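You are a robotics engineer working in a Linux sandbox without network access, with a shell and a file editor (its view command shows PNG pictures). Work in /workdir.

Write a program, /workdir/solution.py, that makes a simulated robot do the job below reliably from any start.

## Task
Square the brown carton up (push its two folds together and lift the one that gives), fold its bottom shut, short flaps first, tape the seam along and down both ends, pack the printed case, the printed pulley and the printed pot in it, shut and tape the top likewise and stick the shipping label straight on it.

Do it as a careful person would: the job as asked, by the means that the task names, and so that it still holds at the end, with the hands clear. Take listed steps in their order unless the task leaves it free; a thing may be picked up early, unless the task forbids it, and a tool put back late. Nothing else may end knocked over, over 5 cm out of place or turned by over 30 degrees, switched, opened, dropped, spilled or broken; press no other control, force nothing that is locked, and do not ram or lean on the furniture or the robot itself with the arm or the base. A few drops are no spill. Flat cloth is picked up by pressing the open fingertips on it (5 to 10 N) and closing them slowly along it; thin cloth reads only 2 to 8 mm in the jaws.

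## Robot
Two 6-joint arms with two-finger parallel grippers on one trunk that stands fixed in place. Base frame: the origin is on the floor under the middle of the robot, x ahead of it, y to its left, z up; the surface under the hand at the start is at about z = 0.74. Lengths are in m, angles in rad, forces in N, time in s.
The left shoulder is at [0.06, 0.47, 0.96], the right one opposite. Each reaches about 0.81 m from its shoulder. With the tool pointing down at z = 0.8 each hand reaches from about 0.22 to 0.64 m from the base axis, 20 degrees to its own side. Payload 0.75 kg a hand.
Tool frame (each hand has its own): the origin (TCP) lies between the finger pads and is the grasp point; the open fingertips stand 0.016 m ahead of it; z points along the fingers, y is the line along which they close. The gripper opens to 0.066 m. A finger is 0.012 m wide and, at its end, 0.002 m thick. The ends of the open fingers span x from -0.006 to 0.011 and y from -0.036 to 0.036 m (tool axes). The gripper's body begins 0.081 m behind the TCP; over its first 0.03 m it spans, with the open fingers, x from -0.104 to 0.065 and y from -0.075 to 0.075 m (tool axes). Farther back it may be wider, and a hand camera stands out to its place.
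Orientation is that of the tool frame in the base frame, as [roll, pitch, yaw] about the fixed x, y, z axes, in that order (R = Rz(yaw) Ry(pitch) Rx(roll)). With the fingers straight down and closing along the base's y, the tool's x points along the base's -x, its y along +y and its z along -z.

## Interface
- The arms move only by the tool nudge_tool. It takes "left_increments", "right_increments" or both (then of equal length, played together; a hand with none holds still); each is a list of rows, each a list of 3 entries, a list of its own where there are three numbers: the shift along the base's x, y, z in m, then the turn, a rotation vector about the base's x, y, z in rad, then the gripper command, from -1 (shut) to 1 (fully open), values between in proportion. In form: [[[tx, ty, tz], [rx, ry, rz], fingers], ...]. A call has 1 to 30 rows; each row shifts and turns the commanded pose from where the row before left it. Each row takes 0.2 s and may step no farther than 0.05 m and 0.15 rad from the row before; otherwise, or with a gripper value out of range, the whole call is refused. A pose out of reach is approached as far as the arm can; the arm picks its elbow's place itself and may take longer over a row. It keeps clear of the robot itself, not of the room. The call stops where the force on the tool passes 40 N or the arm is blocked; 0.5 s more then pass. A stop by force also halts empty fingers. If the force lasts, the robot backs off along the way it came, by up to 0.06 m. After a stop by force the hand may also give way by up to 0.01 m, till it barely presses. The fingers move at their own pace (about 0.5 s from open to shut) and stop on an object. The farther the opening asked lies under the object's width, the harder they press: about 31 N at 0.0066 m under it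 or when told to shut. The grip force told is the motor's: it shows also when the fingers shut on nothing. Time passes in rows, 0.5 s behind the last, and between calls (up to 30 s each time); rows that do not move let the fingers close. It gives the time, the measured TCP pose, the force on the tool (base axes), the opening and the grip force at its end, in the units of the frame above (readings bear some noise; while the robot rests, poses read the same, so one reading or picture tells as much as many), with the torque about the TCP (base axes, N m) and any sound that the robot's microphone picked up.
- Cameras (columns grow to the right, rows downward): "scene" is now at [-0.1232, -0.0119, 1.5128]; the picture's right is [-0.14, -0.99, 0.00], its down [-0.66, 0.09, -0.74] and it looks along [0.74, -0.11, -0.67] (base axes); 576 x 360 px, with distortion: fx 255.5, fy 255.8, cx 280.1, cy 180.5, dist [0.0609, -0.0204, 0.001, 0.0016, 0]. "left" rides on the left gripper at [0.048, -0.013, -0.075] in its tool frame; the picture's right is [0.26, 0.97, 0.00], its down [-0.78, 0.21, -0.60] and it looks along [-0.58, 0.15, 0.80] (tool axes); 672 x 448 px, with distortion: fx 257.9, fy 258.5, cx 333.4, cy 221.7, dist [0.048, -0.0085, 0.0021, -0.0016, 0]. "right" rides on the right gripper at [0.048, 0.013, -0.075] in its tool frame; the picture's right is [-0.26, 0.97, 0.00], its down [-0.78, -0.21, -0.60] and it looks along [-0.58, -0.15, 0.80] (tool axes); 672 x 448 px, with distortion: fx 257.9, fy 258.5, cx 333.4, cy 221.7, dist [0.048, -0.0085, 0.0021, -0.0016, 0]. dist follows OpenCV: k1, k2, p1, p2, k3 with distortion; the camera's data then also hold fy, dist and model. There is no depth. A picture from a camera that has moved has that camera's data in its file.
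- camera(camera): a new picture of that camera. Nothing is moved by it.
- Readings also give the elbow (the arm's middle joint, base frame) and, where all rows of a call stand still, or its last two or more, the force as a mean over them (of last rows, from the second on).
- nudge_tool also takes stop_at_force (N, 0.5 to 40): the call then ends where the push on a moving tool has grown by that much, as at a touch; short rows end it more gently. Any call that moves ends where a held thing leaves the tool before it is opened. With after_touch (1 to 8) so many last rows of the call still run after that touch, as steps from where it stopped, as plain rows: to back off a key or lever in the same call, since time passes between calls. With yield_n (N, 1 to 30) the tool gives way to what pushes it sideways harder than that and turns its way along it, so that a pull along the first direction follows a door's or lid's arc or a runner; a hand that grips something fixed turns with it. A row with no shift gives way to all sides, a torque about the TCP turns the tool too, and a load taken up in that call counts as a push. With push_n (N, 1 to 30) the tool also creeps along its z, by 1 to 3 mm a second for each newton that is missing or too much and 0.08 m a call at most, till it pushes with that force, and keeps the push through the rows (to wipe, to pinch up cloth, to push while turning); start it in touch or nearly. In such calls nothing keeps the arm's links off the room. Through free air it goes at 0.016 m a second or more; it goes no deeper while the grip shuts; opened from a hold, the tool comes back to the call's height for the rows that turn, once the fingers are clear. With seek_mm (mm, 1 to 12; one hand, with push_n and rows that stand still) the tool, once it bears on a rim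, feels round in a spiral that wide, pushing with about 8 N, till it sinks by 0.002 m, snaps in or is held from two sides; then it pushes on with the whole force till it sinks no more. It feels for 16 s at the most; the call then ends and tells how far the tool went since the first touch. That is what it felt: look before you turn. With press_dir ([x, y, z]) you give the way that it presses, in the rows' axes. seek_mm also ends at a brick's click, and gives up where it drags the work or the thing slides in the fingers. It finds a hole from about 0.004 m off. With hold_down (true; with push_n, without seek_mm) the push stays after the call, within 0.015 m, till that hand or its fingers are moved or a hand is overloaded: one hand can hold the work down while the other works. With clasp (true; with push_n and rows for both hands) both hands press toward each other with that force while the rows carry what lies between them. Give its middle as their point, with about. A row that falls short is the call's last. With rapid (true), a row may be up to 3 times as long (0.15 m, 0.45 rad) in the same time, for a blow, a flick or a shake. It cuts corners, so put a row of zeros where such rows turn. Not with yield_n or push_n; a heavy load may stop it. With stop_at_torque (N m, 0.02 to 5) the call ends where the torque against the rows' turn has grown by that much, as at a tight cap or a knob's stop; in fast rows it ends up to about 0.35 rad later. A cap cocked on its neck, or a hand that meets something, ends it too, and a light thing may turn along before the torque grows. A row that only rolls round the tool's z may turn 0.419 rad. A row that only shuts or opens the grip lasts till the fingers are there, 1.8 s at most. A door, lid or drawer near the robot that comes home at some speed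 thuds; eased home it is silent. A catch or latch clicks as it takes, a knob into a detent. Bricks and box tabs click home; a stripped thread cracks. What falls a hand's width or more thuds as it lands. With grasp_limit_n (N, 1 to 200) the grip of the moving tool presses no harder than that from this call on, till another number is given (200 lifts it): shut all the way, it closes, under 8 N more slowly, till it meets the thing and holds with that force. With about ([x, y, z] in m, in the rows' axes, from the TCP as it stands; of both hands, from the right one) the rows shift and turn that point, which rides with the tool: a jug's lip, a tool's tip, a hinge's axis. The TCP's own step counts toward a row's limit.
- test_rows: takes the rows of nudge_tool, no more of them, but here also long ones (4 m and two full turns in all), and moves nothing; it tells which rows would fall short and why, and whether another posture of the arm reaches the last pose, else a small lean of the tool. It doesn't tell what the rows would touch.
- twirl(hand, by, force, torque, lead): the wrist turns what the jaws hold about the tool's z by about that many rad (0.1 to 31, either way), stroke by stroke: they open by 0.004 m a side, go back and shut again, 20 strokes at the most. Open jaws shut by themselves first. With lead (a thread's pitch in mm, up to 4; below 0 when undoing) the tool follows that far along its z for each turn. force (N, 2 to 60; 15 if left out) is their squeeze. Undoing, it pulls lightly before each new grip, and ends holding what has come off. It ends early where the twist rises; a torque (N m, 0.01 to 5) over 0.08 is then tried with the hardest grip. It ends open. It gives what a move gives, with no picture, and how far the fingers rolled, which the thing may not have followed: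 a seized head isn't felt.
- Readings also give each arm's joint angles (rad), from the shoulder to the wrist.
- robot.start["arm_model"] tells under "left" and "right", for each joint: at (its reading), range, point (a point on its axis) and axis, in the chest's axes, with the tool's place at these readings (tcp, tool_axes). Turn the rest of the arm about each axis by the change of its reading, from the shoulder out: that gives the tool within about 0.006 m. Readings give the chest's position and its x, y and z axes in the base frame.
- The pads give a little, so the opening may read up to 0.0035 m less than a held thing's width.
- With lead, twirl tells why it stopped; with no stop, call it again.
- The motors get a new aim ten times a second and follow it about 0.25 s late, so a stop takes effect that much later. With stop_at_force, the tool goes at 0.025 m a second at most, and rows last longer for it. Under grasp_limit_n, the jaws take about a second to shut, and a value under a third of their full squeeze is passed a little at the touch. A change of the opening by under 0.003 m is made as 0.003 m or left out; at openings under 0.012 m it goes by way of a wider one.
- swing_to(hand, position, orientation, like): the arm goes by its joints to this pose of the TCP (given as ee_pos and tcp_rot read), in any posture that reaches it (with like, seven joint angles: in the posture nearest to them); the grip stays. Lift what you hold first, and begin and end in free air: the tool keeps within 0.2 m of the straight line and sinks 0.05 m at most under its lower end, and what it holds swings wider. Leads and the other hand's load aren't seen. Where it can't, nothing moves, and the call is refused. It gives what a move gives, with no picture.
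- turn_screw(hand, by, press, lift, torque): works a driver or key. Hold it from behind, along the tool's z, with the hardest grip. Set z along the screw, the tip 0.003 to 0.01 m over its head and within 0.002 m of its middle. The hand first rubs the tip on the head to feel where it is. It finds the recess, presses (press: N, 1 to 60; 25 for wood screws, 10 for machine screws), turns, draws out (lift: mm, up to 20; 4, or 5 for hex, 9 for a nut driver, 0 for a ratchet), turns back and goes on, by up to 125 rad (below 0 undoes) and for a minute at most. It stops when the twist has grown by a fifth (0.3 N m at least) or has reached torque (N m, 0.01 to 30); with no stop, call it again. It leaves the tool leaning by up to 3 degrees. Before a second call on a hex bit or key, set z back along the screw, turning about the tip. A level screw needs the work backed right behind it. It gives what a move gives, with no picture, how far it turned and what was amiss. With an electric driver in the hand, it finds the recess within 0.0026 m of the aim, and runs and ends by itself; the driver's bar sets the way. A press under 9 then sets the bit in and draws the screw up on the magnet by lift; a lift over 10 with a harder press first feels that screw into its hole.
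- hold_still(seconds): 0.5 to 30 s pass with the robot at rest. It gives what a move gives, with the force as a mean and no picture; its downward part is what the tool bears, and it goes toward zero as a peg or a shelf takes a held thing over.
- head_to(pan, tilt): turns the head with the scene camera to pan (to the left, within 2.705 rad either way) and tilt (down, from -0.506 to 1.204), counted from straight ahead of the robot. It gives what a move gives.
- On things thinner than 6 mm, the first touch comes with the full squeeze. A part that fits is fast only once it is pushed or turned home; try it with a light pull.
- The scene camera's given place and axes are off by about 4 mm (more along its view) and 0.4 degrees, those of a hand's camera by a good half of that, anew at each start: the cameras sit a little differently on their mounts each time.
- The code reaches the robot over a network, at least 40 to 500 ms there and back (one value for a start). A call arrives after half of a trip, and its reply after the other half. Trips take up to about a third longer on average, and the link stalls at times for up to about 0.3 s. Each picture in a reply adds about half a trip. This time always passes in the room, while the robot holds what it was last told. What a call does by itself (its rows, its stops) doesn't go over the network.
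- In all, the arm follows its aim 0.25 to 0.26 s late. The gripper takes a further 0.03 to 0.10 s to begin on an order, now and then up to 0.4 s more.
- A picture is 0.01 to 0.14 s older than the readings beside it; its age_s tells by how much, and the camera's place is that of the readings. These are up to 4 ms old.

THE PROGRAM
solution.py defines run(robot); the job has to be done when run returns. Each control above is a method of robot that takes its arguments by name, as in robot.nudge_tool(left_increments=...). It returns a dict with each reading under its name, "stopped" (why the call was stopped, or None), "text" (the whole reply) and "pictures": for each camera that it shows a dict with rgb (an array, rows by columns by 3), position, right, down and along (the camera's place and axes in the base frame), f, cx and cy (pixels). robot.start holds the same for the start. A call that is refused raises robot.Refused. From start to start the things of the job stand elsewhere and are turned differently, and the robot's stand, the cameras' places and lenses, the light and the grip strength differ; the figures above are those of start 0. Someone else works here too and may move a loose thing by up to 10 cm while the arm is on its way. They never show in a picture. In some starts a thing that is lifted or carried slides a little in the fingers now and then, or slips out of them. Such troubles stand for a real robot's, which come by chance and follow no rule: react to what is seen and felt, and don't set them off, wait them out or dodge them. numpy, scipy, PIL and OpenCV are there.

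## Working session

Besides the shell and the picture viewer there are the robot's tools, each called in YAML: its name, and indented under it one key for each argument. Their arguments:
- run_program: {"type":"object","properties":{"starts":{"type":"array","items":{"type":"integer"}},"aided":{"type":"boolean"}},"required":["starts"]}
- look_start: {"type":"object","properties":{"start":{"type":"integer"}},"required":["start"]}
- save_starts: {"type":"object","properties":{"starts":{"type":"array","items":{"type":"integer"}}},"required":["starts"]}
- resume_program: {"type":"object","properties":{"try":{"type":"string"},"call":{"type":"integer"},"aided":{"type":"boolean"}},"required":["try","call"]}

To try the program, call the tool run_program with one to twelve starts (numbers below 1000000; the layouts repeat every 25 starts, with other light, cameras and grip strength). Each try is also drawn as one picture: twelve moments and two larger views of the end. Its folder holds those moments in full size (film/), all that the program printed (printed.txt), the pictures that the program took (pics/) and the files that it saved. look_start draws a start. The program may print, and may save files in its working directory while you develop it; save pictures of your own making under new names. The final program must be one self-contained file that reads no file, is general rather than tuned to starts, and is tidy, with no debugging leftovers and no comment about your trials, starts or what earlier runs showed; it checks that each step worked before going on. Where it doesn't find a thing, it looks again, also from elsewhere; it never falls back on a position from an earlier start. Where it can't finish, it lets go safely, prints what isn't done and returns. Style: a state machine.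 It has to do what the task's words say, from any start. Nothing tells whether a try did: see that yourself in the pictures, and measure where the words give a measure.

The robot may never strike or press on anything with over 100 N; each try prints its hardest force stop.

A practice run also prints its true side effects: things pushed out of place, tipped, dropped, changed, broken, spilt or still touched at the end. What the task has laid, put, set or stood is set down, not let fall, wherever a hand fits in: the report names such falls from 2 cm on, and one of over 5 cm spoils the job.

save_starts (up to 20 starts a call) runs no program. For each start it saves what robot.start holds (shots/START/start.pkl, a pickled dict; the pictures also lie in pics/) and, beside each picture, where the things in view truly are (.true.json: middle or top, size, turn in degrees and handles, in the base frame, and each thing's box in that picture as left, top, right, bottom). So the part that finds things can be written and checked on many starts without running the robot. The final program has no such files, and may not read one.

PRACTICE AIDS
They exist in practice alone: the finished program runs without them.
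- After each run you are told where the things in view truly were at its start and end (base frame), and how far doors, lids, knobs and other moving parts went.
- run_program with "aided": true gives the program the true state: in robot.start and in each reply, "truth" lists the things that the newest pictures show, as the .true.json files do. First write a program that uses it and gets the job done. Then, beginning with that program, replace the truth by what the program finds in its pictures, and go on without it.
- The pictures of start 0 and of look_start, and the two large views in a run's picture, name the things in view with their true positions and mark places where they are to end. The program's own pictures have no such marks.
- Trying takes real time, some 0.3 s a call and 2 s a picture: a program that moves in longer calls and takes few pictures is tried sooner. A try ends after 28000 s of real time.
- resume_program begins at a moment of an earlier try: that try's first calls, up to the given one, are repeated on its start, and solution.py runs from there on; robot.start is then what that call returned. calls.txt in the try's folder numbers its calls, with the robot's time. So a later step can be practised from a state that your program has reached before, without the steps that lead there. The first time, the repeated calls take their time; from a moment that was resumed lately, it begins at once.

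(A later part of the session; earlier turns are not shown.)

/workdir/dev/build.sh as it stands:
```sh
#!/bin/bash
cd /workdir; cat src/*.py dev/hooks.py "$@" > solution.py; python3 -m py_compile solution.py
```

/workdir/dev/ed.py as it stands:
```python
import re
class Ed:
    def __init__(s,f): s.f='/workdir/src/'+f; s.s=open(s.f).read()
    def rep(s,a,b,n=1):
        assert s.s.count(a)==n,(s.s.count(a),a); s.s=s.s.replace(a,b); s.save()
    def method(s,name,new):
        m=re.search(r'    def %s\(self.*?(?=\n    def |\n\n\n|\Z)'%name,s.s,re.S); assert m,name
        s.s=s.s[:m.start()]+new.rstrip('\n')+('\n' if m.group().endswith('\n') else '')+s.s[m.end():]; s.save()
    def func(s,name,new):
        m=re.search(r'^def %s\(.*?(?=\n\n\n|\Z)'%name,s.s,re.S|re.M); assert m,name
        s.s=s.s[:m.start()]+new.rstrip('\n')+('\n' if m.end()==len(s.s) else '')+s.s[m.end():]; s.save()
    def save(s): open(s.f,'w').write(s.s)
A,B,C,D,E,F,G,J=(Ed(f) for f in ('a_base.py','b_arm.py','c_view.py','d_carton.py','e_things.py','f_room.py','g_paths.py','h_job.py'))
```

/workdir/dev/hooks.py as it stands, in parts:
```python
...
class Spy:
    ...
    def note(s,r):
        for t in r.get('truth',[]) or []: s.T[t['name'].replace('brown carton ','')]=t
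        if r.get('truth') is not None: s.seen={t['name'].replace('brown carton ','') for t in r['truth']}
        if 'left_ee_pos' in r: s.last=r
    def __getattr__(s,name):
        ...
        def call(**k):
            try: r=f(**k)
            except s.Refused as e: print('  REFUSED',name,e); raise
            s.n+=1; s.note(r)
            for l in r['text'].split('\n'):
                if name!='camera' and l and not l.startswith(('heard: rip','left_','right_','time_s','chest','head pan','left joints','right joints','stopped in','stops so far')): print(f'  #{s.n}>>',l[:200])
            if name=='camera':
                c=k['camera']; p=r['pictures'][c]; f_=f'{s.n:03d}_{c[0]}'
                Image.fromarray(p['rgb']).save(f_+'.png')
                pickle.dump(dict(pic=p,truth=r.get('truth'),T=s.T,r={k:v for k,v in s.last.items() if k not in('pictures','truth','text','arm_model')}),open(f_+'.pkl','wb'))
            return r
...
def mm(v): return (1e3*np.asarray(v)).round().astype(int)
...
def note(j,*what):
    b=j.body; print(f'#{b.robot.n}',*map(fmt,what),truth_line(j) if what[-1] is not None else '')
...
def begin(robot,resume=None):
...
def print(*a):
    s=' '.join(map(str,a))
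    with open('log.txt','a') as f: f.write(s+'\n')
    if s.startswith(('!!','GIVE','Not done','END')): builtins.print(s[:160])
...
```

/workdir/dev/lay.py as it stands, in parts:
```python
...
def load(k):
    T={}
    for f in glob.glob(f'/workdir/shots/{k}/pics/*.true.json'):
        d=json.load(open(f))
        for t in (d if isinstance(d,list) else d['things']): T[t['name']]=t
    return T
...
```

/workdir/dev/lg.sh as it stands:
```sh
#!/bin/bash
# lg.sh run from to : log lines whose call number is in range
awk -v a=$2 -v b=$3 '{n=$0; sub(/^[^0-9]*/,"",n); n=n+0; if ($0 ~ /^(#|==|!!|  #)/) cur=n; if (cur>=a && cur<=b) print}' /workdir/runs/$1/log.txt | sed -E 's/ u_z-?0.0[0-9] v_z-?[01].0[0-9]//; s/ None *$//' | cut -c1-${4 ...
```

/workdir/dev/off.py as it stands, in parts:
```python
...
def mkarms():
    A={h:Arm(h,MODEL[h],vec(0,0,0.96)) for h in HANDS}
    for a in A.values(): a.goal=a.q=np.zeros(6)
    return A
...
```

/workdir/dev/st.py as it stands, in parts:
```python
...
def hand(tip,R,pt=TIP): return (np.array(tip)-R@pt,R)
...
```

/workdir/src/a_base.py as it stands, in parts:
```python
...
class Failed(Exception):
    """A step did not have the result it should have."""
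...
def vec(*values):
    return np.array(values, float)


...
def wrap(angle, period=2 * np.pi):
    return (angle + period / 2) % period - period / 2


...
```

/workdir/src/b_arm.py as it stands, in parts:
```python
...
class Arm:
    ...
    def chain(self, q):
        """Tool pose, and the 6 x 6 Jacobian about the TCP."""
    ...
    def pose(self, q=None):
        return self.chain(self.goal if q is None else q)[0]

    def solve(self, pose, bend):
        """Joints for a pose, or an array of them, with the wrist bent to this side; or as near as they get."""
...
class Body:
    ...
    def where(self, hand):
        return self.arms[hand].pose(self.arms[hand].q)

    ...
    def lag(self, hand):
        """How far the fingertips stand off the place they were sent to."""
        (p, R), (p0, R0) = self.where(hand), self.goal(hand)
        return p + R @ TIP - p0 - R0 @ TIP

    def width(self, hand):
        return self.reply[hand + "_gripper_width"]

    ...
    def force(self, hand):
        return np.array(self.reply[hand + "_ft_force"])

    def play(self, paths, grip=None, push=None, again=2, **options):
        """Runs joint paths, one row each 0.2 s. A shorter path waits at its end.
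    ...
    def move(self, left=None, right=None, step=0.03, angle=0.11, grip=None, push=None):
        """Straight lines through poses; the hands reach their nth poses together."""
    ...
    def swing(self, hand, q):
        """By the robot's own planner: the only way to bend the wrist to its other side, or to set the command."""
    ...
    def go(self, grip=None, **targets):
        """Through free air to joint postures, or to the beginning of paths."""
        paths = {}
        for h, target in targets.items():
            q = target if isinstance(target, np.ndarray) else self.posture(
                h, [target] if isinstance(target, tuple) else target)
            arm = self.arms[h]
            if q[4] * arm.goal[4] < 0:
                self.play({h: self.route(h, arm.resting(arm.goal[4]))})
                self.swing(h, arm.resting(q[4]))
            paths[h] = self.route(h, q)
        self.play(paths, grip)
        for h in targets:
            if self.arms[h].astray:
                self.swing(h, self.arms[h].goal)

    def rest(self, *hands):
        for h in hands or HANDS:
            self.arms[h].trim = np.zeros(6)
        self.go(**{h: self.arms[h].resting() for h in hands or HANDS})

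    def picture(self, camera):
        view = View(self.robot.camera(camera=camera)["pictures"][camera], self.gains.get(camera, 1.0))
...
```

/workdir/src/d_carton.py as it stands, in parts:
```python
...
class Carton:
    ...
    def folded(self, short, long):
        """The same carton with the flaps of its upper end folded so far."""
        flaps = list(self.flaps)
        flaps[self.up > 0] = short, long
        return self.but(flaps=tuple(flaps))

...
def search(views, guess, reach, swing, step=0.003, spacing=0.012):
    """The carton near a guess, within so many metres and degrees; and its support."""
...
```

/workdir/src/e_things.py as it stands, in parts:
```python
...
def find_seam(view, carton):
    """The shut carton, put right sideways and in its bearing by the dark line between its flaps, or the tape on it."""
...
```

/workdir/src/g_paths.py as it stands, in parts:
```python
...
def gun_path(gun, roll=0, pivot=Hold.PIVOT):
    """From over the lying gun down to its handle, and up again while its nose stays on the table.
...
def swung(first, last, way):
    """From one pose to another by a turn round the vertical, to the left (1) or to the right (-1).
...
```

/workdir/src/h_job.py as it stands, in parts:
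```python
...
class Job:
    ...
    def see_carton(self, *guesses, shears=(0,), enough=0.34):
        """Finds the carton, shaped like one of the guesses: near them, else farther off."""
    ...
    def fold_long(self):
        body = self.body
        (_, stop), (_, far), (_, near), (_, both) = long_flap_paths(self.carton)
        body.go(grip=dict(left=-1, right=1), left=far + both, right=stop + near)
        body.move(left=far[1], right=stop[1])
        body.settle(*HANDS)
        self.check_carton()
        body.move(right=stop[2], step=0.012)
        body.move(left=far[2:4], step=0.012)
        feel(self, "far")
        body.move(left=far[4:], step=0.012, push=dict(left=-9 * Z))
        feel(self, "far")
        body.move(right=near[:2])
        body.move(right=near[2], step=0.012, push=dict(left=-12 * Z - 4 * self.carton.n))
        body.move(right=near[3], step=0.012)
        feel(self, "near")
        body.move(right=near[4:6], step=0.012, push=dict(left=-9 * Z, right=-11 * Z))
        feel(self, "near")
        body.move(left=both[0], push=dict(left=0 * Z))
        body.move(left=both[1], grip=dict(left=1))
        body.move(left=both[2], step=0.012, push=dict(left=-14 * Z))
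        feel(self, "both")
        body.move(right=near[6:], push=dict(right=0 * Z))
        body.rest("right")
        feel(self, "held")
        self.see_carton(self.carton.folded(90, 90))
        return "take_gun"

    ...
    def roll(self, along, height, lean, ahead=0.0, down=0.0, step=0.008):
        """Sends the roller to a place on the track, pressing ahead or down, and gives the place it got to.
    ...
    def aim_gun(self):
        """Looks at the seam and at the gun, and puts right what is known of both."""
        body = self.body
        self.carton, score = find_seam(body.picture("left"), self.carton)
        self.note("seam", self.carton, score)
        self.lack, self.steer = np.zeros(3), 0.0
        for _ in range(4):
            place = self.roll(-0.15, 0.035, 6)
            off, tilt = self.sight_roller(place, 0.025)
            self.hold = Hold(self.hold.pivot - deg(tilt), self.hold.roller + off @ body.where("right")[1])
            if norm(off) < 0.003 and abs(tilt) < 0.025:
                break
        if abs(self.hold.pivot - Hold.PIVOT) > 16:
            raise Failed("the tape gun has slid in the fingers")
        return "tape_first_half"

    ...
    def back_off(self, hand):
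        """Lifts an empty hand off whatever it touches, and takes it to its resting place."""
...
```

```bash
cd /workdir && cat > /tmp/b.py <<'E'
import re,glob,numpy as np
for r in sorted(glob.glob('/workdir/runs/122_*')+glob.glob('/workdir/runs/117_*')+glob.glob('/workdir/runs/112_*')):
    L=open(r+'/log.txt').read().split('\n'); P=re.compile(r'#(\d+) \[ *(-?\d+) +(-?\d+)\] at\[ *(-?\d+) +(-?\d+) +(-?\d+)\] lack\[ *(-?\d+) +(-?\d+) +(-?\d+)\] st\S+(?: true\[ *(-?\d+) +(-?\d+) +(-?\d+)\])?')
    n=0
    for i,l in enumerate(L):
        m=P.match(l)
        if m and m[2]=='-104' and m[3]=='20':
            n+=1
            if n>3: break
            S=[]
            for k in L[i+1:]:
                q=P.match(k)
                if 'tape_second' in k or 'FAILED' in k: break
                if q: S.append((int(q[2]),int(q[6]),int(q[12] or 0),'rip' in k))
            S=np.array(S)
            print(r[-11:],m[1],'lack',m[9],'z',m[6],'| steps',len(S),'rips',S[:,3].sum(),'read z',S[:,1].min(),int(np.median(S[:,1])),S[:,1].max(),'true',S[:,2].min(),int(np.median(S[:,2])),S[:,2].max())
E
python3 /tmp/b.py
```

```text
117_start17 167 lack -2 z 15 | steps 14 rips 7 read z 13 13 14 true 9 9 10
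117_start17 302 lack -5 z 14 | steps 14 rips 7 read z 13 13 14 true 9 10 10
117_start17 435 lack -3 z 15 | steps 14 rips 7 read z 14 14 15 true 9 10 10
117_start18 225 lack -2 z 17 | steps 14 rips 8 read z 15 16 17 true 9 10 11
117_start18 363 lack -3 z 17 | steps 14 rips 7 read z 15 16 17 true 10 10 11
117_start18 663 lack -1 z 20 | steps 14 rips 8 read z 13 13 14 true 9 10 11
117_start19 165 lack -3 z 16 | steps 14 rips 8 read z 15 15 16 true 9 10 10
117_start19 296 lack -2 z 16 | steps 14 rips 7 read z 16 16 17 true 9 10 10
117_start19 430 lack -4 z 16 | steps 14 rips 7 read z 15 15 16 true 9 10 10
117_start20 155 lack -2 z 14 | steps 14 rips 7 read z 14 14 15 true 9 10 10
117_start20 288 lack -3 z 13 | steps 14 rips 7 read z 12 13 14 true 9 10 10
117_start20 424 lack -3 z 13 | steps 14 rips 7 read z 12 13 14 true 9 10 10
117_start21 168 lack -1 z 16 | steps 14 rips 8 read z 12 13 14 true 10 10 11
117_start21 298 lack -4 z 16 | steps 14 rips 7 read z 13 13 14 true 9 10 10
117_start21 431 lack -5 z 16 | steps 14 rips 8 read z 12 12 13 true 10 10 11
117_start22 165 lack -2 z 14 | steps 14 rips 6 read z 10 11 12 true 10 11 11
117_start22 439 lack 0 z 16 | steps 14 rips 8 read z 8 9 10 true 10 10 11
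122_start19 164 lack -3 z 19 | steps 14 rips 7 read z 15 15 16 true 9 9 10
122_start19 421 lack 0 z 14 | steps 14 rips 7 read z 11 12 13 true 9 9 10
122_start20 158 lack -2 z 13 | steps 14 rips 7 read z 13 13 13 true 10 10 11
122_start20 420 lack -1 z 14 | steps 14 rips 7 read z 11 11 12 true 9 10 10
122_start21 192 lack -1 z 15 | steps 14 rips 6 read z 14 15 16 true 9 10 10
122_start21 441 lack -4 z 17 | steps 14 rips 7 read z 15 16 16 true 9 10 10
122_start23 174 lack -3 z 15 | steps 14 rips 7 read z 14 15 16 true 9 10 10
122_start23 425 lack -19 z 17 | steps 43 rips 5 read z 13 14 33 true 10 11 28
122_start23 584 lack 1 z 15 | steps 14 rips 8 read z 12 12 13 true 9 10 10
122_start24 171 lack -3 z 17 | steps 14 rips 7 read z 15 16 17 true 9 10 10
122_start24 439 lack -2 z 15 | steps 14 rips 7 read z 11 12 12 true 9 9 9
```

```bash
cd /workdir && cat > /tmp/a.py <<'E'
exec(open('/workdir/dev/off.py').read())
r=sys.argv[1]; f=open(f'/workdir/runs/{r}/log.pkl','rb'); L=[]
try:
    while 1: L.append(pickle.load(f))
except EOFError: pass
arms=mkarms(); a=arms['right']
L=[l for l in L if l[0]=='right']
names=[l.split() for l in open(f'/workdir/runs/{r}/calls.txt')]
idx=[(int(n[0]),n[-1]) for n in names if n[0].isdigit() and n[-1]!='camera']
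last=None
for (n,k),l in zip(idx,L):
    if any(lo<=n<=hi for lo,hi in zip(map(int,sys.argv[2::2]),map(int,sys.argv[3::2]))) and (last is None or np.abs(last-l[2]).max()>0.02):
        qc=a.solve(l[1],np.sign(l[2][4])); J=a.chain(l[2])[1]; e=wrap(l[2]-qc)+a.FRICTION*l[5]+a.SAG*J[2]
        print(n,k[:5],l[2],'res',(1e3*e).round().astype(int),'cart',(1e3*J@e).round().astype(int))
    last=l[2]
E
python3 /tmp/a.py 122_start23 390 405 501 530; ls runs/122_start23/; sed -n 395,401p runs/122_start23/calls.txt
```

```text
390 nudge [ 0.11  0.12  2.12 -0.03  0.92  2.96] res [-4  4  5 -2  5  3] cart [-3 -2 -3 -3 14 -6]
391 nudge [ 0.11  0.04  2.05 -0.02  1.07  2.96] res [-6  8  4 -1  4  1] cart [-2 -2 -4 -3 15 -7]
393 nudge [ 0.13  0.08  1.94 -0.05  1.24  2.99] res [ 3  7 -1 -4  7  9] cart [-1  0 -2 -6 12 -4]
394 nudge [ 0.14  0.13  1.86 -0.06  1.38  2.99] res [3 3 6 1 0 1] cart [-2  1 -2 -1  9  1]
395 nudge [ 0.14  0.18  1.77 -0.08  1.52  3.  ] res [ 3  1  7 -3  1  3] cart [-2  0 -2 -5  9  1]
396 nudge [ 0.15  0.15  1.68 -0.08  1.64  3.  ] res [ 5 10  4 -5  2  8] cart [ -1   1  -4 -10  15  -1]
397 nudge [ 0.58  0.04  1.55 -0.47  1.24  0.83] res [  94 -669 1029 -851 -110 1637] cart [ -140  -210    -5   -43  -552 -1235]
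398 nudge [ 0.48  0.71  0.52  0.37  1.36 -0.8 ] res [ 0  1  3 -4  4 10] cart [ 0 -1 -2 -5 10 -7]
400 nudge [ 0.47  0.54  0.8   0.33  1.2  -0.75] res [  1   9 -41   3  15   5] cart [  1   2   9  11 -12   3]
401 nudge [ 0.5   0.54  0.79  0.31  1.19 -0.73] res [  6 -12 -39  -5  13  10] cart [ -2   2  21  17 -31   1]
403 nudge [ 0.43  0.65  0.87  0.46  1.14 -0.82] res [  1 -33  -7   1  -1   4] cart [ -1   0  23  18 -34  -2]
405 nudge [ 0.43  0.65  0.89  0.46  1.12 -0.82] res [  1 -23 -17   1   4  10] cart [  0   1  21  18 -27  -5]
502 nudge [ 1.62  0.32  1.32 -0.94  1.2   0.4 ] res [ 15   6 -50   7  23 -39] cart [-8  5 13  2 -7 19]
507 swing [ 0.65  0.06  1.35 -0.55  1.55  0.92] res [  510   -52  -363  -486   -65 -2068] cart [   -2   155   193 -1020    -5  2197]
508 nudge [ 0.14  0.12  1.64 -0.06  1.73  2.98] res [  0   9 -74   7 119 -15] cart [-4  1 22  3 56  5]
509 nudge [ 0.14  0.15  1.73 -0.06  1.6   2.98] res [ -3   0 -66  12 117 -19] cart [-4  1 22  8 54  5]
510 nudge [ 0.13  0.11  1.8  -0.05  1.49  2.97] res [  1   8 -73  11 128 -19] cart [-4  2 21  4 65 11]
511 nudge [ 0.12  0.06  1.89 -0.03  1.36  2.96] res [  1   2 -74  13 133 -18] cart [-4  2 22  6 62 10]
512 nudge [ 0.12  0.01  1.98 -0.02  1.22  2.94] res [  4  -8 -73   8 141 -18] cart [-5  2 24  0 60 17]
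513 nudge [ 0.11  0.07  2.07 -0.01  1.05  2.93] res [ -3 -35 -54  18 129 -27] cart [-4  2 26 12 42 13]
514 nudge [ 0.11  0.19  2.15 -0.01  0.86  2.93] res [ -5 -57 -32  17 129 -30] cart [-6  0 26  8 42 12]
515 nudge [ 0.11  0.31  2.18 -0.01  0.71  2.93] res [ -3 -68 -20  17 128 -30] cart [-5  1 26  6 41 13]
517 nudge [ 0.11  0.03  2.03 -0.01  1.15  2.93] res [ -3 -25 -64  17 131 -32] cart [-4  2 26 11 44 20]
518 nudge [ 0.18  0.53  1.24  0.56  1.49 -0.19] res [  -7 -263  344 -170 -126  872] cart [ -49  -43   10 -332  383 -773]
519 nudge [ 0.19  0.74  0.92  0.76  1.6  -1.06] res [  2 -57  23  25  -7   8] cart [ -4   4  27  30 -28 -11]
520 nudge [ 0.19  0.8   0.91  0.73  1.62 -1.06] res [ 2 -1  9 -1  9  1] cart [-4  0 -2 -3 15  8]
521 swing [ 0.11 -0.53  1.78 -0.07  1.47  0.11] res [ 1 -3 -5  1  4 -2] cart [-1  1  2  1 -4  3]
523 nudge [ 0.61 -0.07  2.1   0.58  0.64 -0.96] res [-3 -2  2  2  6  1] cart [-1 -1  0  0  6 -1]
526 nudge [ 0.62  0.09  2.23  0.94  0.42 -1.38] res [  3  -4  -4 -23   0  24] cart [ 0  0  2 -4 -3  0]
528 nudge [ 0.68  0.18  2.11  0.87  0.41 -1.26] res [ 0 -4  3 -6  0  4] cart [-1 -1  0 -2 -1  2]
005_l.pkl
005_l.png
006_r.pkl
006_r.png
008_l.pkl
008_l.png
009_r.pkl
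009_r.png
011_l.pkl
011_l.png
012_r.pkl
012_r.png
014_l.pkl
014_l.png
015_r.pkl
015_r.png
017_l.pkl
017_l.png
018_r.pkl
018_r.png
020_l.pkl
020_l.png
021_r.pkl
021_r.png
023_l.pkl
023_l.png
024_r.pkl
024_r.png
026_l.pkl
026_l.png
027_r.pkl
027_r.png
029_s.pkl
029_s.png
034_s.pkl
034_s.png
039_s.pkl
039_s.png
043_s.pkl
043_s.png
067_s.pkl
067_s.png
072_s.pkl
072_s.png
085_s.pkl
085_s.png
088_s.pkl
088_s.png
096_s.pkl
096_s.png
103_s.pkl
103_s.png
112_s.pkl
112_s.png
116_s.pkl
116_s.png
129_s.pkl
129_s.png
130_s.pkl
130_s.png
132_r.pkl
132_r.png
134_r.pkl
134_r.png
147_l.pkl
147_l.png
149_l.pkl
149_l.png
151_l.pkl
151_l.png
176_l.pkl
176_l.png
179_l.pkl
179_l.png
183_l.pkl
183_l.png
187_l.pkl
187_l.png
191_l.pkl
191_l.png
194_l.pkl
194_l.png
222_s.pkl
222_s.png
239_r.pkl
239_r.png
241_s.pkl
241_s.png
242_s.pkl
242_s.png
246_s.pkl
246_s.png
249_s.pkl
249_s.png
251_s.pkl
251_s.png
253_s.pkl
253_s.png
255_s.pkl
255_s.png
257_s.pkl
257_s.png
259_s.pkl
259_s.png
261_s.pkl
261_s.png
263_s.pkl
263_s.png
265_s.pkl
265_s.png
267_s.pkl
267_s.png
271_s.pkl
271_s.png
272_s.pkl
272_s.png
275_l.pkl
275_l.png
277_l.pkl
277_l.png
282_s.pkl
282_s.png
285_s.pkl
285_s.png
290_l.pkl
290_l.png
292_s.pkl
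292_s.png
293_s.pkl
293_s.png
297_l.pkl
297_l.png
300_l.pkl
300_l.png
305_s.pkl
305_s.png
308_s.pkl
308_s.png
313_l.pkl
313_l.png
315_s.pkl
315_s.png
316_s.pkl
316_s.png
321_l.pkl
321_l.png
325_l.pkl
325_l.png
330_s.pkl
330_s.png
332_s.pkl
332_s.png
337_l.pkl
337_l.png
339_s.pkl
339_s.png
342_s.pkl
342_s.png
350_s.pkl
350_s.png
354_s.pkl
354_s.png
362_s.pkl
362_s.png
367_s.pkl
367_s.png
380_s.pkl
380_s.png
381_s.pkl
381_s.png
383_r.pkl
383_r.png
386_r.pkl
386_r.png
399_l.pkl
399_l.png
402_l.pkl
402_l.png
404_l.pkl
404_l.png
427_l.pkl
427_l.png
430_l.pkl
430_l.png
444_l.pkl
444_l.png
448_l.pkl
448_l.png
460_l.pkl
460_l.png
474_l.pkl
474_l.png
522_r.pkl
522_r.png
524_s.pkl
524_s.png
525_s.pkl
525_s.png
529_s.pkl
529_s.png
542_s.pkl
542_s.png
543_s.pkl
543_s.png
545_r.pkl
545_r.png
548_r.pkl
548_r.png
561_l.pkl
561_l.png
563_l.pkl
563_l.png
565_l.pkl
565_l.png
586_l.pkl
586_l.png
589_l.pkl
589_l.png
593_l.pkl
593_l.png
597_l.pkl
597_l.png
601_l.pkl
601_l.png
604_l.pkl
604_l.png
635_s.pkl
635_s.png
661_r.pkl
661_r.png
663_s.pkl
663_s.png
664_s.pkl
664_s.png
668_s.pkl
668_s.png
673_s.pkl
673_s.png
674_s.pkl
674_s.png
676_r.pkl
676_r.png
682_s.pkl
682_s.png
686_s.pkl
686_s.png
691_s.pkl
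691_s.png
693_s.pkl
693_s.png
697_s.pkl
697_s.png
711_s.pkl
711_s.png
712_s.pkl
712_s.png
calls.txt
ck_112.pkl
ck_129.pkl
ck_146.pkl
ck_151.pkl
ck_194.pkl
ck_222.pkl
ck_236.pkl
ck_242.pkl
ck_271.pkl
ck_272.pkl
ck_281.pkl
ck_288.pkl
ck_29.pkl
ck_292.pkl
ck_293.pkl
ck_304.pkl
ck_311.pkl
ck_315.pkl
ck_316.pkl
ck_329.pkl
ck_335.pkl
ck_339.pkl
ck_350.pkl
ck_362.pkl
ck_380.pkl
ck_39.pkl
ck_398.pkl
ck_404.pkl
ck_474.pkl
ck_502.pkl
ck_503.pkl
ck_518.pkl
ck_525.pkl
ck_542.pkl
ck_560.pkl
ck_565.pkl
ck_604.pkl
ck_635.pkl
ck_640.pkl
ck_641.pkl
ck_657.pkl
ck_664.pkl
ck_67.pkl
ck_673.pkl
ck_685.pkl
ck_706.pkl
ck_712.pkl
ck_85.pkl
ck_96.pkl
film
film.png
log.pkl
log.txt
pics
printed.txt
solution.py
395 673.4 s nudge_tool
396 674.9 s nudge_tool
397 681.6 s nudge_tool
398 685.5 s nudge_tool
399 685.6 s camera
400 687.4 s nudge_tool
401 689.9 s nudge_tool
```

```bash
cd /workdir && cat > /tmp/x.py <<'E'
def run(robot): print('END',robot.start['stopped']); print(robot.start['text'])
E
dev/build.sh /tmp/x.py; cat runs/*/log.txt | grep -o ">> .*reach.*" | sed -E 's/[0-9.]+/N/g' | sort | uniq -c
```

```text
      5 >> left hand out of reach, approached as far as the arm can: row N (row N: the arm can't take that pose from this posture; short by N m and N rad)
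```

resume_program:
  try: "runs/122_start23"
  call: 398
  aided: true

```text
start 23: the program ran to its end; ended at 686 s after 0 calls; force stops 0; side effects: carton back top is still touched; carton front top is still touched; pc gun is still touched; picture: runs/126_start23/film.png
truly, at the start (base frame, m): printed case middle [0.592, 0.214, 0.763], turned -10.0 degrees; brown carton inside top [0.384, -0.003, 0.818], turned -84.0 degrees; printed pulley middle [0.618, 0.305, 0.764], turned -16.0 degrees; printed pot middle [0.644, 0.396, 0.769], turned -16.0 degrees; shipping label middle [0.615, -0.245, 0.815], turned -76.0 degrees; brown carton front bottom flap middle [0.34, -0.007, 0.742], turned to 0.0 degrees (shut 90.0, open 0.0); brown carton back bottom flap middle [0.354, -0.157, 0.751], turned to 0.0 degrees (shut 90.0, open 0.0); brown carton left bottom flap middle [0.34, 0.028, 0.748], turned to 0.0 degrees (shut 90.0, open 0.0); brown carton back wall middle [0.443, -0.148, 0.751], turned to 178.0 degrees (shut 90.0, open 0.0); brown carton left wall middle [0.424, 0.036, 0.748], turned to 2.0 degrees (shut 90.0, open 0.0); brown carton front top flap middle [0.516, 0.01, 0.742], turned to 0.0 degrees (shut 90.0, open 0.0); brown carton back top flap middle [0.531, -0.139, 0.751], turned to 0.0 degrees (shut 90.0, open 0.0); brown carton left top flap middle [0.509, 0.045, 0.748], turned to 0.0 degrees (shut 90.0, open 0.0); label feeder middle [0.64, -0.238, 0.777], turned -76.0 degrees; red tape gun middle [0.436, -0.416, 0.769], turned 3.0 degrees
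truly, at the end (base frame, m): brown carton middle [0.393, -0.151, 0.792], turned 156.0 degrees; printed pot middle [0.432, -0.123, 0.766], turned -138.0 degrees; shipping label middle [0.615, -0.245, 0.815], turned -76.0 degrees; brown carton right wall middle [0.32, -0.033, 0.792], turned to 87.6 degrees (shut 90.0, open 0.0); red tape gun middle [0.599, -0.136, 1.028], turned -23.0 degrees; brown carton back top flap middle [0.435, -0.043, 0.843], turned to 90.5 degrees (shut 90.0, open 0.0); brown carton front top flap middle [0.409, -0.116, 0.843], turned to 90.4 degrees (shut 90.0, open 0.0); label feeder middle [0.64, -0.238, 0.777], turned -76.0 degrees; leaflet middle [0.839, -0.013, 0.873], turned -88.0 degrees
truly, parts that move: brown carton front bottom flap turns from 90 (shut) to 0 (open) degrees: 0 at the start, -3.7 to 90.6 on the way, 90.1 at the end; brown carton back bottom flap turns from 90 (shut) to 0 (open) degrees: 0 at the start, -7.6 to 90.6 on the way, 90.1 at the end; brown carton left bottom flap turns from 90 (shut) to 0 (open) degrees: 0 at the start, 0 to 172 on the way, 89.8 at the end; brown carton back wall turns from 90 (shut) to 0 (open) degrees: 178 at the start, 45 to 178 on the way, 92.4 at the end; brown carton left wall turns from 90 (shut) to 0 (open) degrees: 2 at the start, 2 to 135 on the way, 87.6 at the end; brown carton front top flap turns from 90 (shut) to 0 (open) degrees: 0 at the start, -1.6 to 90.5 on the way, 90.4 at the end; brown carton back top flap turns from 90 (shut) to 0 (open) degrees: 0 at the start, -0.3 to 90.5 on the way, 90.5 at the end; brown carton left top flap turns from 90 (shut) to 0 (open) degrees: 0 at the start, 0 to 172 on the way, 94.4 at the end
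END None
```

```bash
cd /workdir && cat runs/126_start23/log.txt | cut -c1-400; grep -rhi "reach\|short by" runs/*/log.txt runs/*/printed.txt | grep -v FAILED | sed -E 's/[0-9.]+/N/g' | cut -c1-260 | sort | uniq -c | sort -rn | head
```

```text
END None
time_s: 685.5
left_ee_pos: [0.3277, -0.0411, 0.8625]
left_tcp_rot: [-3.12, 0.592, 2.754]
left_ft_force: [-3.0, 4.0, 22.6]
left_moment: [0.27, 0.01, 0.07]
left_gripper_width: 0.0658
left_grasp_force: 0.1
left_joint angles: [1.227, 0.639, 0.0, 1.407, -0.62, 0.761, 1.216]
left_elbow: [0.1359, 0.257, 1.165]
right_ee_pos: [0.5798, -0.1166, 1.0883]
right_tcp_rot: [-2.981, 0.642, -1.779]
right_ft_force: [-20.2, -9.3, -13.1]
right_moment: [0.11, -0.1, -0.13]
right_gripper_width: 0.0216
right_grasp_force: 32.5
right_joint angles: [0.485, 0.714, 0.0, 0.52, 0.37, 1.358, -0.801]
right_elbow: [0.274, -0.3571, 1.1479]
right joints allow a turn about the tool's z of: [3.84, -2.094]
chest position: [-0.0001, 0.0001, 0.9599]
chest axes: [[1.0, 0.0, 0.0002], [0.0, 1.0, -0.0001], [-0.0002, 0.0001, 1.0]]
head pan, tilt: [0.0, 0.848]
     12     raise Failed("an arm was stopped: %s" % (selfNreply["stopped"] or "out of reach"))
     10   >> right hand out of reach, approached as far as the arm can: row N (row N: joint N at its end (N is at the shoulder); short by N m and N rad)
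      6   >> right hand out of reach, approached as far as the arm can: row N (row N: the arm can't take that pose from this posture; short by N m and N rad)
      5   #N>> left hand out of reach, approached as far as the arm can: row N (row N: the arm can't take that pose from this posture; short by N m and N rad)
      2 <run_path>NFailed: the left arm cannot reach there
      2   >> left hand out of reach, approached as far as the arm can: row N (row N: the arm would meet the robot's body; short by N m and N rad)
      2     raise Failed("the %s arm cannot reach there" % hand)
      1 {'stopped': None, 'text': 'left hand would fall short: row N (row N: the arm is stretched; short by N m and N rad; no clear posture reaches the last pose from here)', 'left hand would fall short': 'row N (row N: the arm is stretched; short by N m and N rad; no
      1 N ('out', N) the right arm cannot reach there
      1   >> left hand out of reach, approached as far as the arm can: row N (row N: the arm can't take that pose from this posture; short by N m and N rad)
```

```bash
cd /workdir && cat > /tmp/x.py <<'E'
def run(robot):
    j,_=begin(robot); b=j.body; a=b.arms['right']; print('END crook',a.crook,a.limits[2])
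    ref=vec(0.47,0.4,1.2,0.33,1.2,-0.75)
    for e in (0.75,0.68,0.62,0.58,0.54,0.5,0.46):
        b.swing('right',ref)
        q=vec(0.48,0.6,e,0.37,1.36,-0.8)
        b.play({'right':np.linspace(ref,q,12)[1:]})
        q2=q+(0.02,0.1,0,0,-0.1,0)
        b.play({'right':np.linspace(q,q2,12)[1:]})
        q3=q2+(0,-0.17,0.28,0,-0.1,0)
        b.play({'right':np.linspace(q2,q3,12)[1:]})
        b.play({'right':np.linspace(q3,ref,8)[1:]})
        print('END',e,mm(b.lag('right')),mm(a.q-a.goal),a.astray)
E
dev/build.sh /tmp/x.py
```

```text
(no output)
```

run_program:
  starts: [23]
  aided: true

```text
start 23: the program ran to its end; ended at 83 s after 35 calls; force stops 0; side effects: none; picture: runs/127_start23/film.png
truly, at the start (base frame, m): printed case middle [0.592, 0.214, 0.763], turned -10.0 degrees; brown carton inside top [0.384, -0.003, 0.818], turned -84.0 degrees; printed pulley middle [0.618, 0.305, 0.764], turned -16.0 degrees; printed pot middle [0.644, 0.396, 0.769], turned -16.0 degrees; shipping label middle [0.615, -0.245, 0.815], turned -76.0 degrees; brown carton front bottom flap middle [0.34, -0.007, 0.742], turned to 0.0 degrees (shut 90.0, open 0.0); brown carton back bottom flap middle [0.354, -0.157, 0.751], turned to 0.0 degrees (shut 90.0, open 0.0); brown carton left bottom flap middle [0.34, 0.028, 0.748], turned to 0.0 degrees (shut 90.0, open 0.0); brown carton back wall middle [0.443, -0.148, 0.751], turned to 178.0 degrees (shut 90.0, open 0.0); brown carton left wall middle [0.424, 0.036, 0.748], turned to 2.0 degrees (shut 90.0, open 0.0); brown carton front top flap middle [0.516, 0.01, 0.742], turned to 0.0 degrees (shut 90.0, open 0.0); brown carton back top flap middle [0.531, -0.139, 0.751], turned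 to 0.0 degrees (shut 90.0, open 0.0); brown carton left top flap middle [0.509, 0.045, 0.748], turned to 0.0 degrees (shut 90.0, open 0.0); label feeder middle [0.64, -0.238, 0.777], turned -76.0 degrees; red tape gun middle [0.436, -0.416, 0.769], turned 3.0 degrees
truly, at the end (base frame, m): printed case middle [0.592, 0.214, 0.763], turned -10.0 degrees; brown carton inside top [0.384, -0.003, 0.818], turned -84.0 degrees; printed pulley middle [0.618, 0.305, 0.764], turned -16.0 degrees; printed pot middle [0.644, 0.396, 0.769], turned -16.0 degrees; shipping label middle [0.615, -0.245, 0.815], turned -76.0 degrees; brown carton back top flap middle [0.531, -0.139, 0.751], turned to 0.0 degrees (shut 90.0, open 0.0); brown carton back wall middle [0.443, -0.148, 0.751], turned to 178.0 degrees (shut 90.0, open 0.0); label feeder middle [0.64, -0.238, 0.777], turned -76.0 degrees; brown carton back bottom flap middle [0.354, -0.157, 0.751], turned to 0.0 degrees (shut 90.0, open 0.0); brown carton front top flap middle [0.516, 0.01, 0.742], turned to 0.0 degrees (shut 90.0, open 0.0); brown carton left top flap middle [0.509, 0.045, 0.748], turned to 0.0 degrees (shut 90.0, open 0.0); red tape gun middle [0.436, -0.416, 0.769], turned 3.0 degrees; brown carton left wall middle [0.424, 0.036, 0.748], turned to 2.0 degrees (shut 90.0, open 0.0); brown carton front bottom flap middle [0.34, -0.007, 0.742], turned to 0.0 degrees (shut 90.0, open 0.0); brown carton left bottom flap middle [0.34, 0.028, 0.748], turned to 0.0 degrees (shut 90.0, open 0.0); leaflet middle [0.839, -0.013, 0.873], turned -88.0 degrees
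truly, parts that move: brown carton front bottom flap turns from 90 (shut) to 0 (open) degrees: 0 at the start, 0 to 0 on the way, 0 at the end; brown carton back bottom flap turns from 90 (shut) to 0 (open) degrees: 0 at the start, 0 to 0 on the way, 0 at the end; brown carton left bottom flap turns from 90 (shut) to 0 (open) degrees: 0 at the start, 0 to 0 on the way, 0 at the end; brown carton back wall turns from 90 (shut) to 0 (open) degrees: 178 at the start, 178 to 178 on the way, 178 at the end; brown carton left wall turns from 90 (shut) to 0 (open) degrees: 2 at the start, 2 to 2 on the way, 2 at the end; brown carton front top flap turns from 90 (shut) to 0 (open) degrees: 0 at the start, 0 to 0 on the way, 0 at the end; brown carton back top flap turns from 90 (shut) to 0 (open) degrees: 0 at the start, 0 to 0 on the way, 0 at the end; brown carton left top flap turns from 90 (shut) to 0 (open) degrees: 0 at the start, 0 to 0 on the way, 0 at the end
END crook 0.1958451456393378 [0.035 3.107]
END 0.75 [ 0 -1 -4] [-1  5  1 -4  4  0] False
END 0.68 [ 1 -1 -2] [-2  8 -8 -2  8 -4] False
END 0.62 [ 0 -1 -3] [-1  5 -1 -2  6 -2] False
END 0.58 [ 0 -1 -2] [-2  3  1  2  3 -6] False
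END 0.54 [ 1  0 -4] [ 1 10 -6 -5  3  3] False
END 0.5 [ 0 -1 -3] [-2  8 -3  2  6 -2] False
END 0.46 [ 0 -1 -2] [-1  3  1 -2  3  5] False
```

```bash
cd /workdir && cat > /tmp/x.py <<'E'
def run(robot):
    j,st=begin(robot,('122_start23',398)); b=j.body; a=b.arms['right']
    nud=robot.nudge_tool
    class R:
        def __getattr__(s,n): return getattr(robot,n)
        def nudge_tool(s,**k):
            rows=k['right_increments']
            for i in range(0,len(rows),3):
                r=nud(right_increments=rows[i:i+3])
                s.p=s.p+np.sum([x[0] for x in rows[i:i+3]],0)
                print(i,np.array(rows[i][0]),np.array(rows[i][1]),mm(np.array(r['right_ee_pos'])-s.p),r['right_joint angles'],r['stopped'],[l for l in r['text'].split('\n') if not l.startswith(('left_','right_','time','chest','head','right joints'))])
            return r
    w=R(); w.p=np.array(robot.start['right_ee_pos']); b.robot.r=w
    print(a.goal,a.q,a.offset,a.trim)
    j.carton, score = find_seam(b.picture("left"), j.carton)
    j.lack, j.steer = np.zeros(3), 0.0
    j.roll(-0.15, 0.035, 6)
    print(a.goal,a.q)
E
dev/build.sh /tmp/x.py
```

```text
(no output)
```

resume_program:
  try: "runs/122_start23"
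  call: 398
  aided: true

```text
start 23: the program ran to its end; ended at 688 s after 3 calls; force stops 1, the hardest at 40 N; side effects: carton back top is still touched; carton front top is still touched; pc gun is still touched; picture: runs/128_start23/film.png
truly, at the start (base frame, m): printed case middle [0.592, 0.214, 0.763], turned -10.0 degrees; brown carton inside top [0.384, -0.003, 0.818], turned -84.0 degrees; printed pulley middle [0.618, 0.305, 0.764], turned -16.0 degrees; printed pot middle [0.644, 0.396, 0.769], turned -16.0 degrees; shipping label middle [0.615, -0.245, 0.815], turned -76.0 degrees; brown carton front bottom flap middle [0.34, -0.007, 0.742], turned to 0.0 degrees (shut 90.0, open 0.0); brown carton back bottom flap middle [0.354, -0.157, 0.751], turned to 0.0 degrees (shut 90.0, open 0.0); brown carton left bottom flap middle [0.34, 0.028, 0.748], turned to 0.0 degrees (shut 90.0, open 0.0); brown carton back wall middle [0.443, -0.148, 0.751], turned to 178.0 degrees (shut 90.0, open 0.0); brown carton left wall middle [0.424, 0.036, 0.748], turned to 2.0 degrees (shut 90.0, open 0.0); brown carton front top flap middle [0.516, 0.01, 0.742], turned to 0.0 degrees (shut 90.0, open 0.0); brown carton back top flap middle [0.531, -0.139, 0.751], turned to 0.0 degrees (shut 90.0, open 0.0); brown carton left top flap middle [0.509, 0.045, 0.748], turned to 0.0 degrees (shut 90.0, open 0.0); label feeder middle [0.64, -0.238, 0.777], turned -76.0 degrees; red tape gun middle [0.436, -0.416, 0.769], turned 3.0 degrees
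truly, at the end (base frame, m): brown carton middle [0.394, -0.151, 0.792], turned 156.0 degrees; shipping label middle [0.615, -0.245, 0.815], turned -76.0 degrees; brown carton right top flap middle [0.356, -0.048, 0.836], turned to 94.6 degrees (shut 90.0, open 0.0); brown carton right wall middle [0.321, -0.034, 0.792], turned to 87.6 degrees (shut 90.0, open 0.0); red tape gun middle [0.593, -0.16, 0.969], turned -89.0 degrees; brown carton back top flap middle [0.436, -0.044, 0.843], turned to 90.0 degrees (shut 90.0, open 0.0); brown carton front top flap middle [0.409, -0.116, 0.843], turned to 89.5 degrees (shut 90.0, open 0.0); brown carton back wall middle [0.451, -0.009, 0.792], turned to 92.4 degrees (shut 90.0, open 0.0); brown carton left top flap middle [0.489, -0.112, 0.836], turned to 94.4 degrees (shut 90.0, open 0.0); brown carton left wall middle [0.524, -0.126, 0.792], turned to 87.6 degrees (shut 90.0, open 0.0); label feeder middle [0.64, -0.238, 0.777], turned -76.0 degrees; leaflet middle [0.839, -0.013, 0.873], turned -88.0 degrees
truly, parts that move: brown carton front bottom flap turns from 90 (shut) to 0 (open) degrees: 0 at the start, 0 to 0 on the way, 0 at the end; brown carton back bottom flap turns from 90 (shut) to 0 (open) degrees: 0 at the start, 0 to 0 on the way, 0 at the end; brown carton left bottom flap turns from 90 (shut) to 0 (open) degrees: 0 at the start, 0 to 0 on the way, 0 at the end; brown carton back wall turns from 90 (shut) to 0 (open) degrees: 178 at the start, 92.4 to 178 on the way, 92.4 at the end; brown carton left wall turns from 90 (shut) to 0 (open) degrees: 2 at the start, 2 to 87.6 on the way, 87.6 at the end; brown carton front top flap turns from 90 (shut) to 0 (open) degrees: 0 at the start, 0 to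 90.4 on the way, 89.5 at the end; brown carton back top flap turns from 90 (shut) to 0 (open) degrees: 0 at the start, 0 to 90.5 on the way, 90 at the end; brown carton left top flap turns from 90 (shut) to 0 (open) degrees: 0 at the start, 0 to 94.4 on the way, 94.4 at the end
```

```bash
cd /workdir && cat runs/128_start23/log.txt | cut -c1-260
```

```text
[ 0.482  0.717  0.525  0.394  1.351 -0.816] [ 0.482  0.714  0.519  0.396  1.338 -0.81 ] [-0.003  0.    -0.001  0.026 -0.02  -0.009] [ 0.     0.008  0.     0.    -0.01   0.   ]
0 [-0.005 -0.009  0.015] [ 0.011 -0.023 -0.043] [ 11   8 -59] [0.476, 0.658, 0.0, 0.749, 0.335, 1.243, -0.77] stopped in row 3 (right hand): the force on the tool passed its limit at 40 N (the readings are from after the stop); the commanded pose is now the me
3 [-0.002 -0.006 -0.   ] [ 0.001  0.    -0.031] [ 12  12 -75] [0.475, 0.656, 0.0, 0.803, 0.337, 1.213, -0.766] None ['stops so far: 1, the hardest at 40 N']
#400 [-150   35] at[-145    1  -20] lack[-3 -1 25] st0 true[-149  -19  -19] lean4 side7 yaw-1 piv48 M0.36 w21.6
[ 0.471  0.533  0.852  0.348  1.178 -0.761] [ 0.472  0.656  0.802  0.363  1.193 -0.775]
```

```bash
cd /workdir && cat > /tmp/b.py <<'E'
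import re,glob,numpy as np
for r in sorted(glob.glob('/workdir/runs/122_*')+glob.glob('/workdir/runs/117_*')+glob.glob('/workdir/runs/112_start1[0-3]')):
    prev=None; held=False; o=[]
    for l in open(r+'/log.txt'):
        m=re.match(r'#(\d+) (see|seam) C\[ *(-?\d+) +(-?\d+)\]y(-?\d+)s\d+ ([\d.]+)',l); t=re.search(r'T:\[ *(-?\d+) +(-?\d+) +\d+\] y(-?\d+)',l)
        if t: T=np.array([int(x) for x in t.groups()],float)
        if ' held ' in l: held=True
        if m:
            c=np.array([int(x) for x in m.groups()[2:5]],float)
            def e(c):
                y=np.radians(c[2]); d=c[:2]-T[:2]
                return '(%3d %3d %2d)'%(d@[np.cos(y),np.sin(y)],d@[-np.sin(y),np.cos(y)],(c[2]-T[2]+90)%180-90)
            if m[2]=='seam': o[-1]+='S'+e(c)
            elif held: o.append(e(prev)+e(c)); held=False
            prev=c
    print(r[-7:],' | '.join(o[:3]))
E
python3 /tmp/b.py
```

```text
start10 ( -3   1  3)( -1   2  2)S( -2  -1  0)
start11 (  4   0  0)(  3   0 -1)S(  1   3  1)
start12 (  3  -1  0)( -3  -1  1)S( -4   3  0)
start13 (  1   1  0)( -1   3  1)S( -2   9  2) | (  0   8  1)(  0   5  1)S(  0  10  1) | (  0   8  0)(  0   5  0)S(  0  12  1)
start17 (  0   1  0)(  0   0  0)S( -1   2  0) | (  0   3  0)(  2   0  0)S(  2   2  0) | ( -1   2  1)(  2   2  0)S(  1   3 -2)
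start18 (  0   0  1)( -1  -4 -1)S( -2  -1  1) | ( -3   1 -2)( -1  -1 -2)S( -1   0  0) | (  0  -2  0)( -3  -8  0)
start19 (  0   0  1)(  1   3  1)S(  0   0  0) | (  0   3 -1)(  0   2 -1)S(  0   0  0) | ( -2   2  0)( -2   0  0)S( -2  -1 -1)
start20 (  6  -2  0)(  4  -1  0)S(  3   0  0) | (  3   0 -1)(  5   0 -1)S(  4  -1 -1) | (  3   3 -1)(  5   0 -1)S(  5  -1  0)
start21 ( -1   1  0)( -3   0  0)S( -4   1  0) | ( -7   6  1)( -4   1  0)S( -4   0  0) | ( -6   5  1)( -2   0  0)S( -2   0  0)
start22 (  4   2 -1)(  5  -3 -1)S(  4   2 -1) | (  5  -4  0)(  0  -6  0)S(  0   0 -1)
start17 
start19 ( -4   1  0)( -1   1  0)S( -2   0  0) | ( -6  -2  2)( -2  -2  4)S(  0  -2  0)
start20 (  7  -1  0)(  5  -1 -1)S(  4   0  0) | (  2  -4  1)(  2  -5  2)S(  3  -1  0)
start21 (  0   0  1)( -4  -2  0)S( -4   0  1) | ( -4  -1  2)( -3  -4  0)S( -4   0  0)
start23 (  1   1  1)(  2   5  1)S(  1   4  1) | (  0  -3  1)( -1   8  7)S( -2   3  0) | ( -4  12  2)( -8  10  8)S(-10   4  1)
start24 ( -3  -1  0)( -7  -4  0)S( -8   2  0) | ( -2  -5  0)( -6  -5  0)S( -6   1  0)
```

```bash
cd /workdir && cat runs/1{09,12,17,22}_*/log.txt | grep " seam " | awk '{for(i=1;i<=NF;i++) if($i ~ /^0\.[0-9]+$/) printf "%s ",$i}' | tr ' ' '\n' | sort -n | tr '\n' ' '; python3 - <<'E'
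exec(open('/workdir/dev/ed.py').read())
J.rep('''        self.see_carton(self.carton.folded(90, 90))
        return "take_gun"''','''        self.carton, score = find_seam(body.picture("left"), self.carton.folded(90, 90))
        self.note("seam", self.carton, score)
        if score < 0.06:
            raise Failed("the long flaps do not meet")
        return "take_gun"''')
J.rep('''        """Looks at the seam and at the gun, and puts right what is known of both."""
        body = self.body
        self.carton, score = find_seam(body.picture("left"), self.carton)
        self.note("seam", self.carton, score)
        self.lack, self.steer = np.zeros(3), 0.0
        for _ in range(4):
            place = self.roll(-0.15, 0.035, 6)
''','''        """Looks at the gun beyond the far end, and puts right what is known of how it sits in the hand."""
        body = self.body
        self.lack, self.steer = np.zeros(3), 0.0
        self.roll(-0.15, 0.035, 6)
        if body.regain("right"):
            self.lack = np.zeros(3)
        for _ in range(4):
            place = self.roll(-0.15, 0.035, 6)
''')
B.rep('''        for h in targets:
            if self.arms[h].astray:
                self.swing(h, self.arms[h].goal)
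''','''        for h in targets:
            self.regain(h)

    def regain(self, hand):
        """In free air: sets the commanded pose anew, if a stop has left it in doubt."""
        astray = self.arms[hand].astray
        if astray:
            self.swing(hand, self.arms[hand].goal)
        return astray
''')
h=open('/workdir/dev/hooks.py').read()
h=h.replace("'right joints','stopped in','stops so far'","'right joints','stops so far'")
open('/workdir/dev/hooks.py','w').write(h)
E
grep -c . /dev/null; dev/lg.sh 122_start23 633 658 170
```

```text
0.00661 0.00662 0.0106 0.0114 0.0117 0.0125 0.0139 0.0139 0.0144 0.0168 0.189 0.192 0.193 0.193 0.193 0.194 0.194 0.194 0.194 0.194 0.195 0.195 0.195 0.196 0.196 0.197 0.197 0.197 0.198 0.198 0.199 0.199 0.2 0.201 0.207 0.307 0.342 0.352 0.354 0.355 0.36 0.361 0.363 0.364 0.366 0.366 0.37 0.375 0.375 0.378 0.38 0.38 0.381 0.381 0.383 0.384 0.384 0.384 0.385 0.386 0.386 0.387 0.387 0.389 0.389 0.39 0.391 0.392 0.393 0.395 0.399 0.4 0.401 0
#633 [144 -49] at[133  -3 -43] lack[-5 -6 -2] st0 true[142   0 -43] lean57 side0 yaw0 piv47 M0.47 w22.1
  #634>> heard: snap
#635 off goal[144   0  52] read[142   6  52] true[162  10  49] lean28 side0 yaw1 piv48 C[-10  -4]y-1 snap M0.17 w22.1
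== #635 t=1003 put_gun
  #640>> heard: thud
!! FAILED 640 put_gun an arm was stopped: stopped in row 13 (right hand): the force on the tool passed its limit at 40 N (the readings are from after the stop); the comma
== #640 t=1020 recover
== #641 t=1022 put_gun
== #657 t=1055 check_tape
```

```bash
cd /workdir && cat > /tmp/x.py <<'E'
def run(robot):
    j,st=begin(robot,('122_start23',635)); body=j.body; arm=body.arms['right']
    j.back_off("left")
    print(j.gun_home,j.roll_side,j.hold.pivot,j.hold.roller,arm.astray)
    path = gun_path(j.gun_home, j.roll_side, j.hold.pivot)
    W=swung(path[-1], j.hold.pose(j.carton, (-0.12, 0, 0.06), 10), j.roll_side)[::-1]
    for k in range(0,16,2):
        try: body.move(right=W[k:k+2])
        except Failed as e: print(e)
        body.picture('scene'); G=body.robot.T['red tape gun']
        print(body.robot.n,mm(body.where('right')[0]),arm.q,body.force('right'),mm(G['centre']),G['yaw'],G['tilt'],mm(G['handles'][0]),body.width('right'))
E
dev/build.sh /tmp/x.py
```

```text
(no output)
```

resume_program:
  try: "runs/122_start23"
  call: 635
  aided: true

```text
start 23: the program ran to its end; ended at 1030 s after 19 calls; force stops 3, the hardest at 46 N; side effects: none; picture: runs/129_start23/film.png
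truly, at the start (base frame, m): printed case middle [0.592, 0.214, 0.763], turned -10.0 degrees; brown carton inside top [0.384, -0.003, 0.818], turned -84.0 degrees; printed pulley middle [0.618, 0.305, 0.764], turned -16.0 degrees; printed pot middle [0.644, 0.396, 0.769], turned -16.0 degrees; shipping label middle [0.615, -0.245, 0.815], turned -76.0 degrees; brown carton front bottom flap middle [0.34, -0.007, 0.742], turned to 0.0 degrees (shut 90.0, open 0.0); brown carton back bottom flap middle [0.354, -0.157, 0.751], turned to 0.0 degrees (shut 90.0, open 0.0); brown carton left bottom flap middle [0.34, 0.028, 0.748], turned to 0.0 degrees (shut 90.0, open 0.0); brown carton back wall middle [0.443, -0.148, 0.751], turned to 178.0 degrees (shut 90.0, open 0.0); brown carton left wall middle [0.424, 0.036, 0.748], turned to 2.0 degrees (shut 90.0, open 0.0); brown carton front top flap middle [0.516, 0.01, 0.742], turned to 0.0 degrees (shut 90.0, open 0.0); brown carton back top flap middle [0.531, -0.139, 0.751], turned to 0.0 degrees (shut 90.0, open 0.0); brown carton left top flap middle [0.509, 0.045, 0.748], turned to 0.0 degrees (shut 90.0, open 0.0); label feeder middle [0.64, -0.238, 0.777], turned -76.0 degrees; red tape gun middle [0.436, -0.416, 0.769], turned 3.0 degrees
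truly, at the end (base frame, m): brown carton middle [0.395, -0.156, 0.792], turned 155.0 degrees; shipping label middle [0.615, -0.245, 0.815], turned -76.0 degrees; red tape gun middle [0.358, -0.526, 0.769], turned -7.0 degrees; brown carton front top flap middle [0.411, -0.121, 0.844], turned to 88.9 degrees (shut 90.0, open 0.0); brown carton left top flap middle [0.491, -0.117, 0.837], turned to 94.1 degrees (shut 90.0, open 0.0); label feeder middle [0.64, -0.238, 0.777], turned -76.0 degrees; brown carton left wall middle [0.526, -0.131, 0.793], turned to 87.5 degrees (shut 90.0, open 0.0); brown carton front bottom flap middle [0.411, -0.121, 0.742], turned to 89.8 degrees (shut 90.0, open 0.0)
truly, parts that move: brown carton front bottom flap turns from 90 (shut) to 0 (open) degrees: 0 at the start, 0 to 89.8 on the way, 89.8 at the end; brown carton back bottom flap turns from 90 (shut) to 0 (open) degrees: 0 at the start, 0 to 0 on the way, 0 at the end; brown carton left bottom flap turns from 90 (shut) to 0 (open) degrees: 0 at the start, 0 to 0 on the way, 0 at the end; brown carton back wall turns from 90 (shut) to 0 (open) degrees: 178 at the start, 92.4 to 178 on the way, 92.5 at the end; brown carton left wall turns from 90 (shut) to 0 (open) degrees: 2 at the start, 2 to 87.6 on the way, 87.5 at the end; brown carton front top flap turns from 90 (shut) to 0 (open) degrees: 0 at the start, 0 to 90.4 on the way, 88.9 at the end; brown carton back top flap turns from 90 (shut) to 0 (open) degrees: 0 at the start, 0 to 90.5 on the way, 89.4 at the end; brown carton left top flap turns from 90 (shut) to 0 (open) degrees: 0 at the start, 0 to 94.4 on the way, 94.1 at the end
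```

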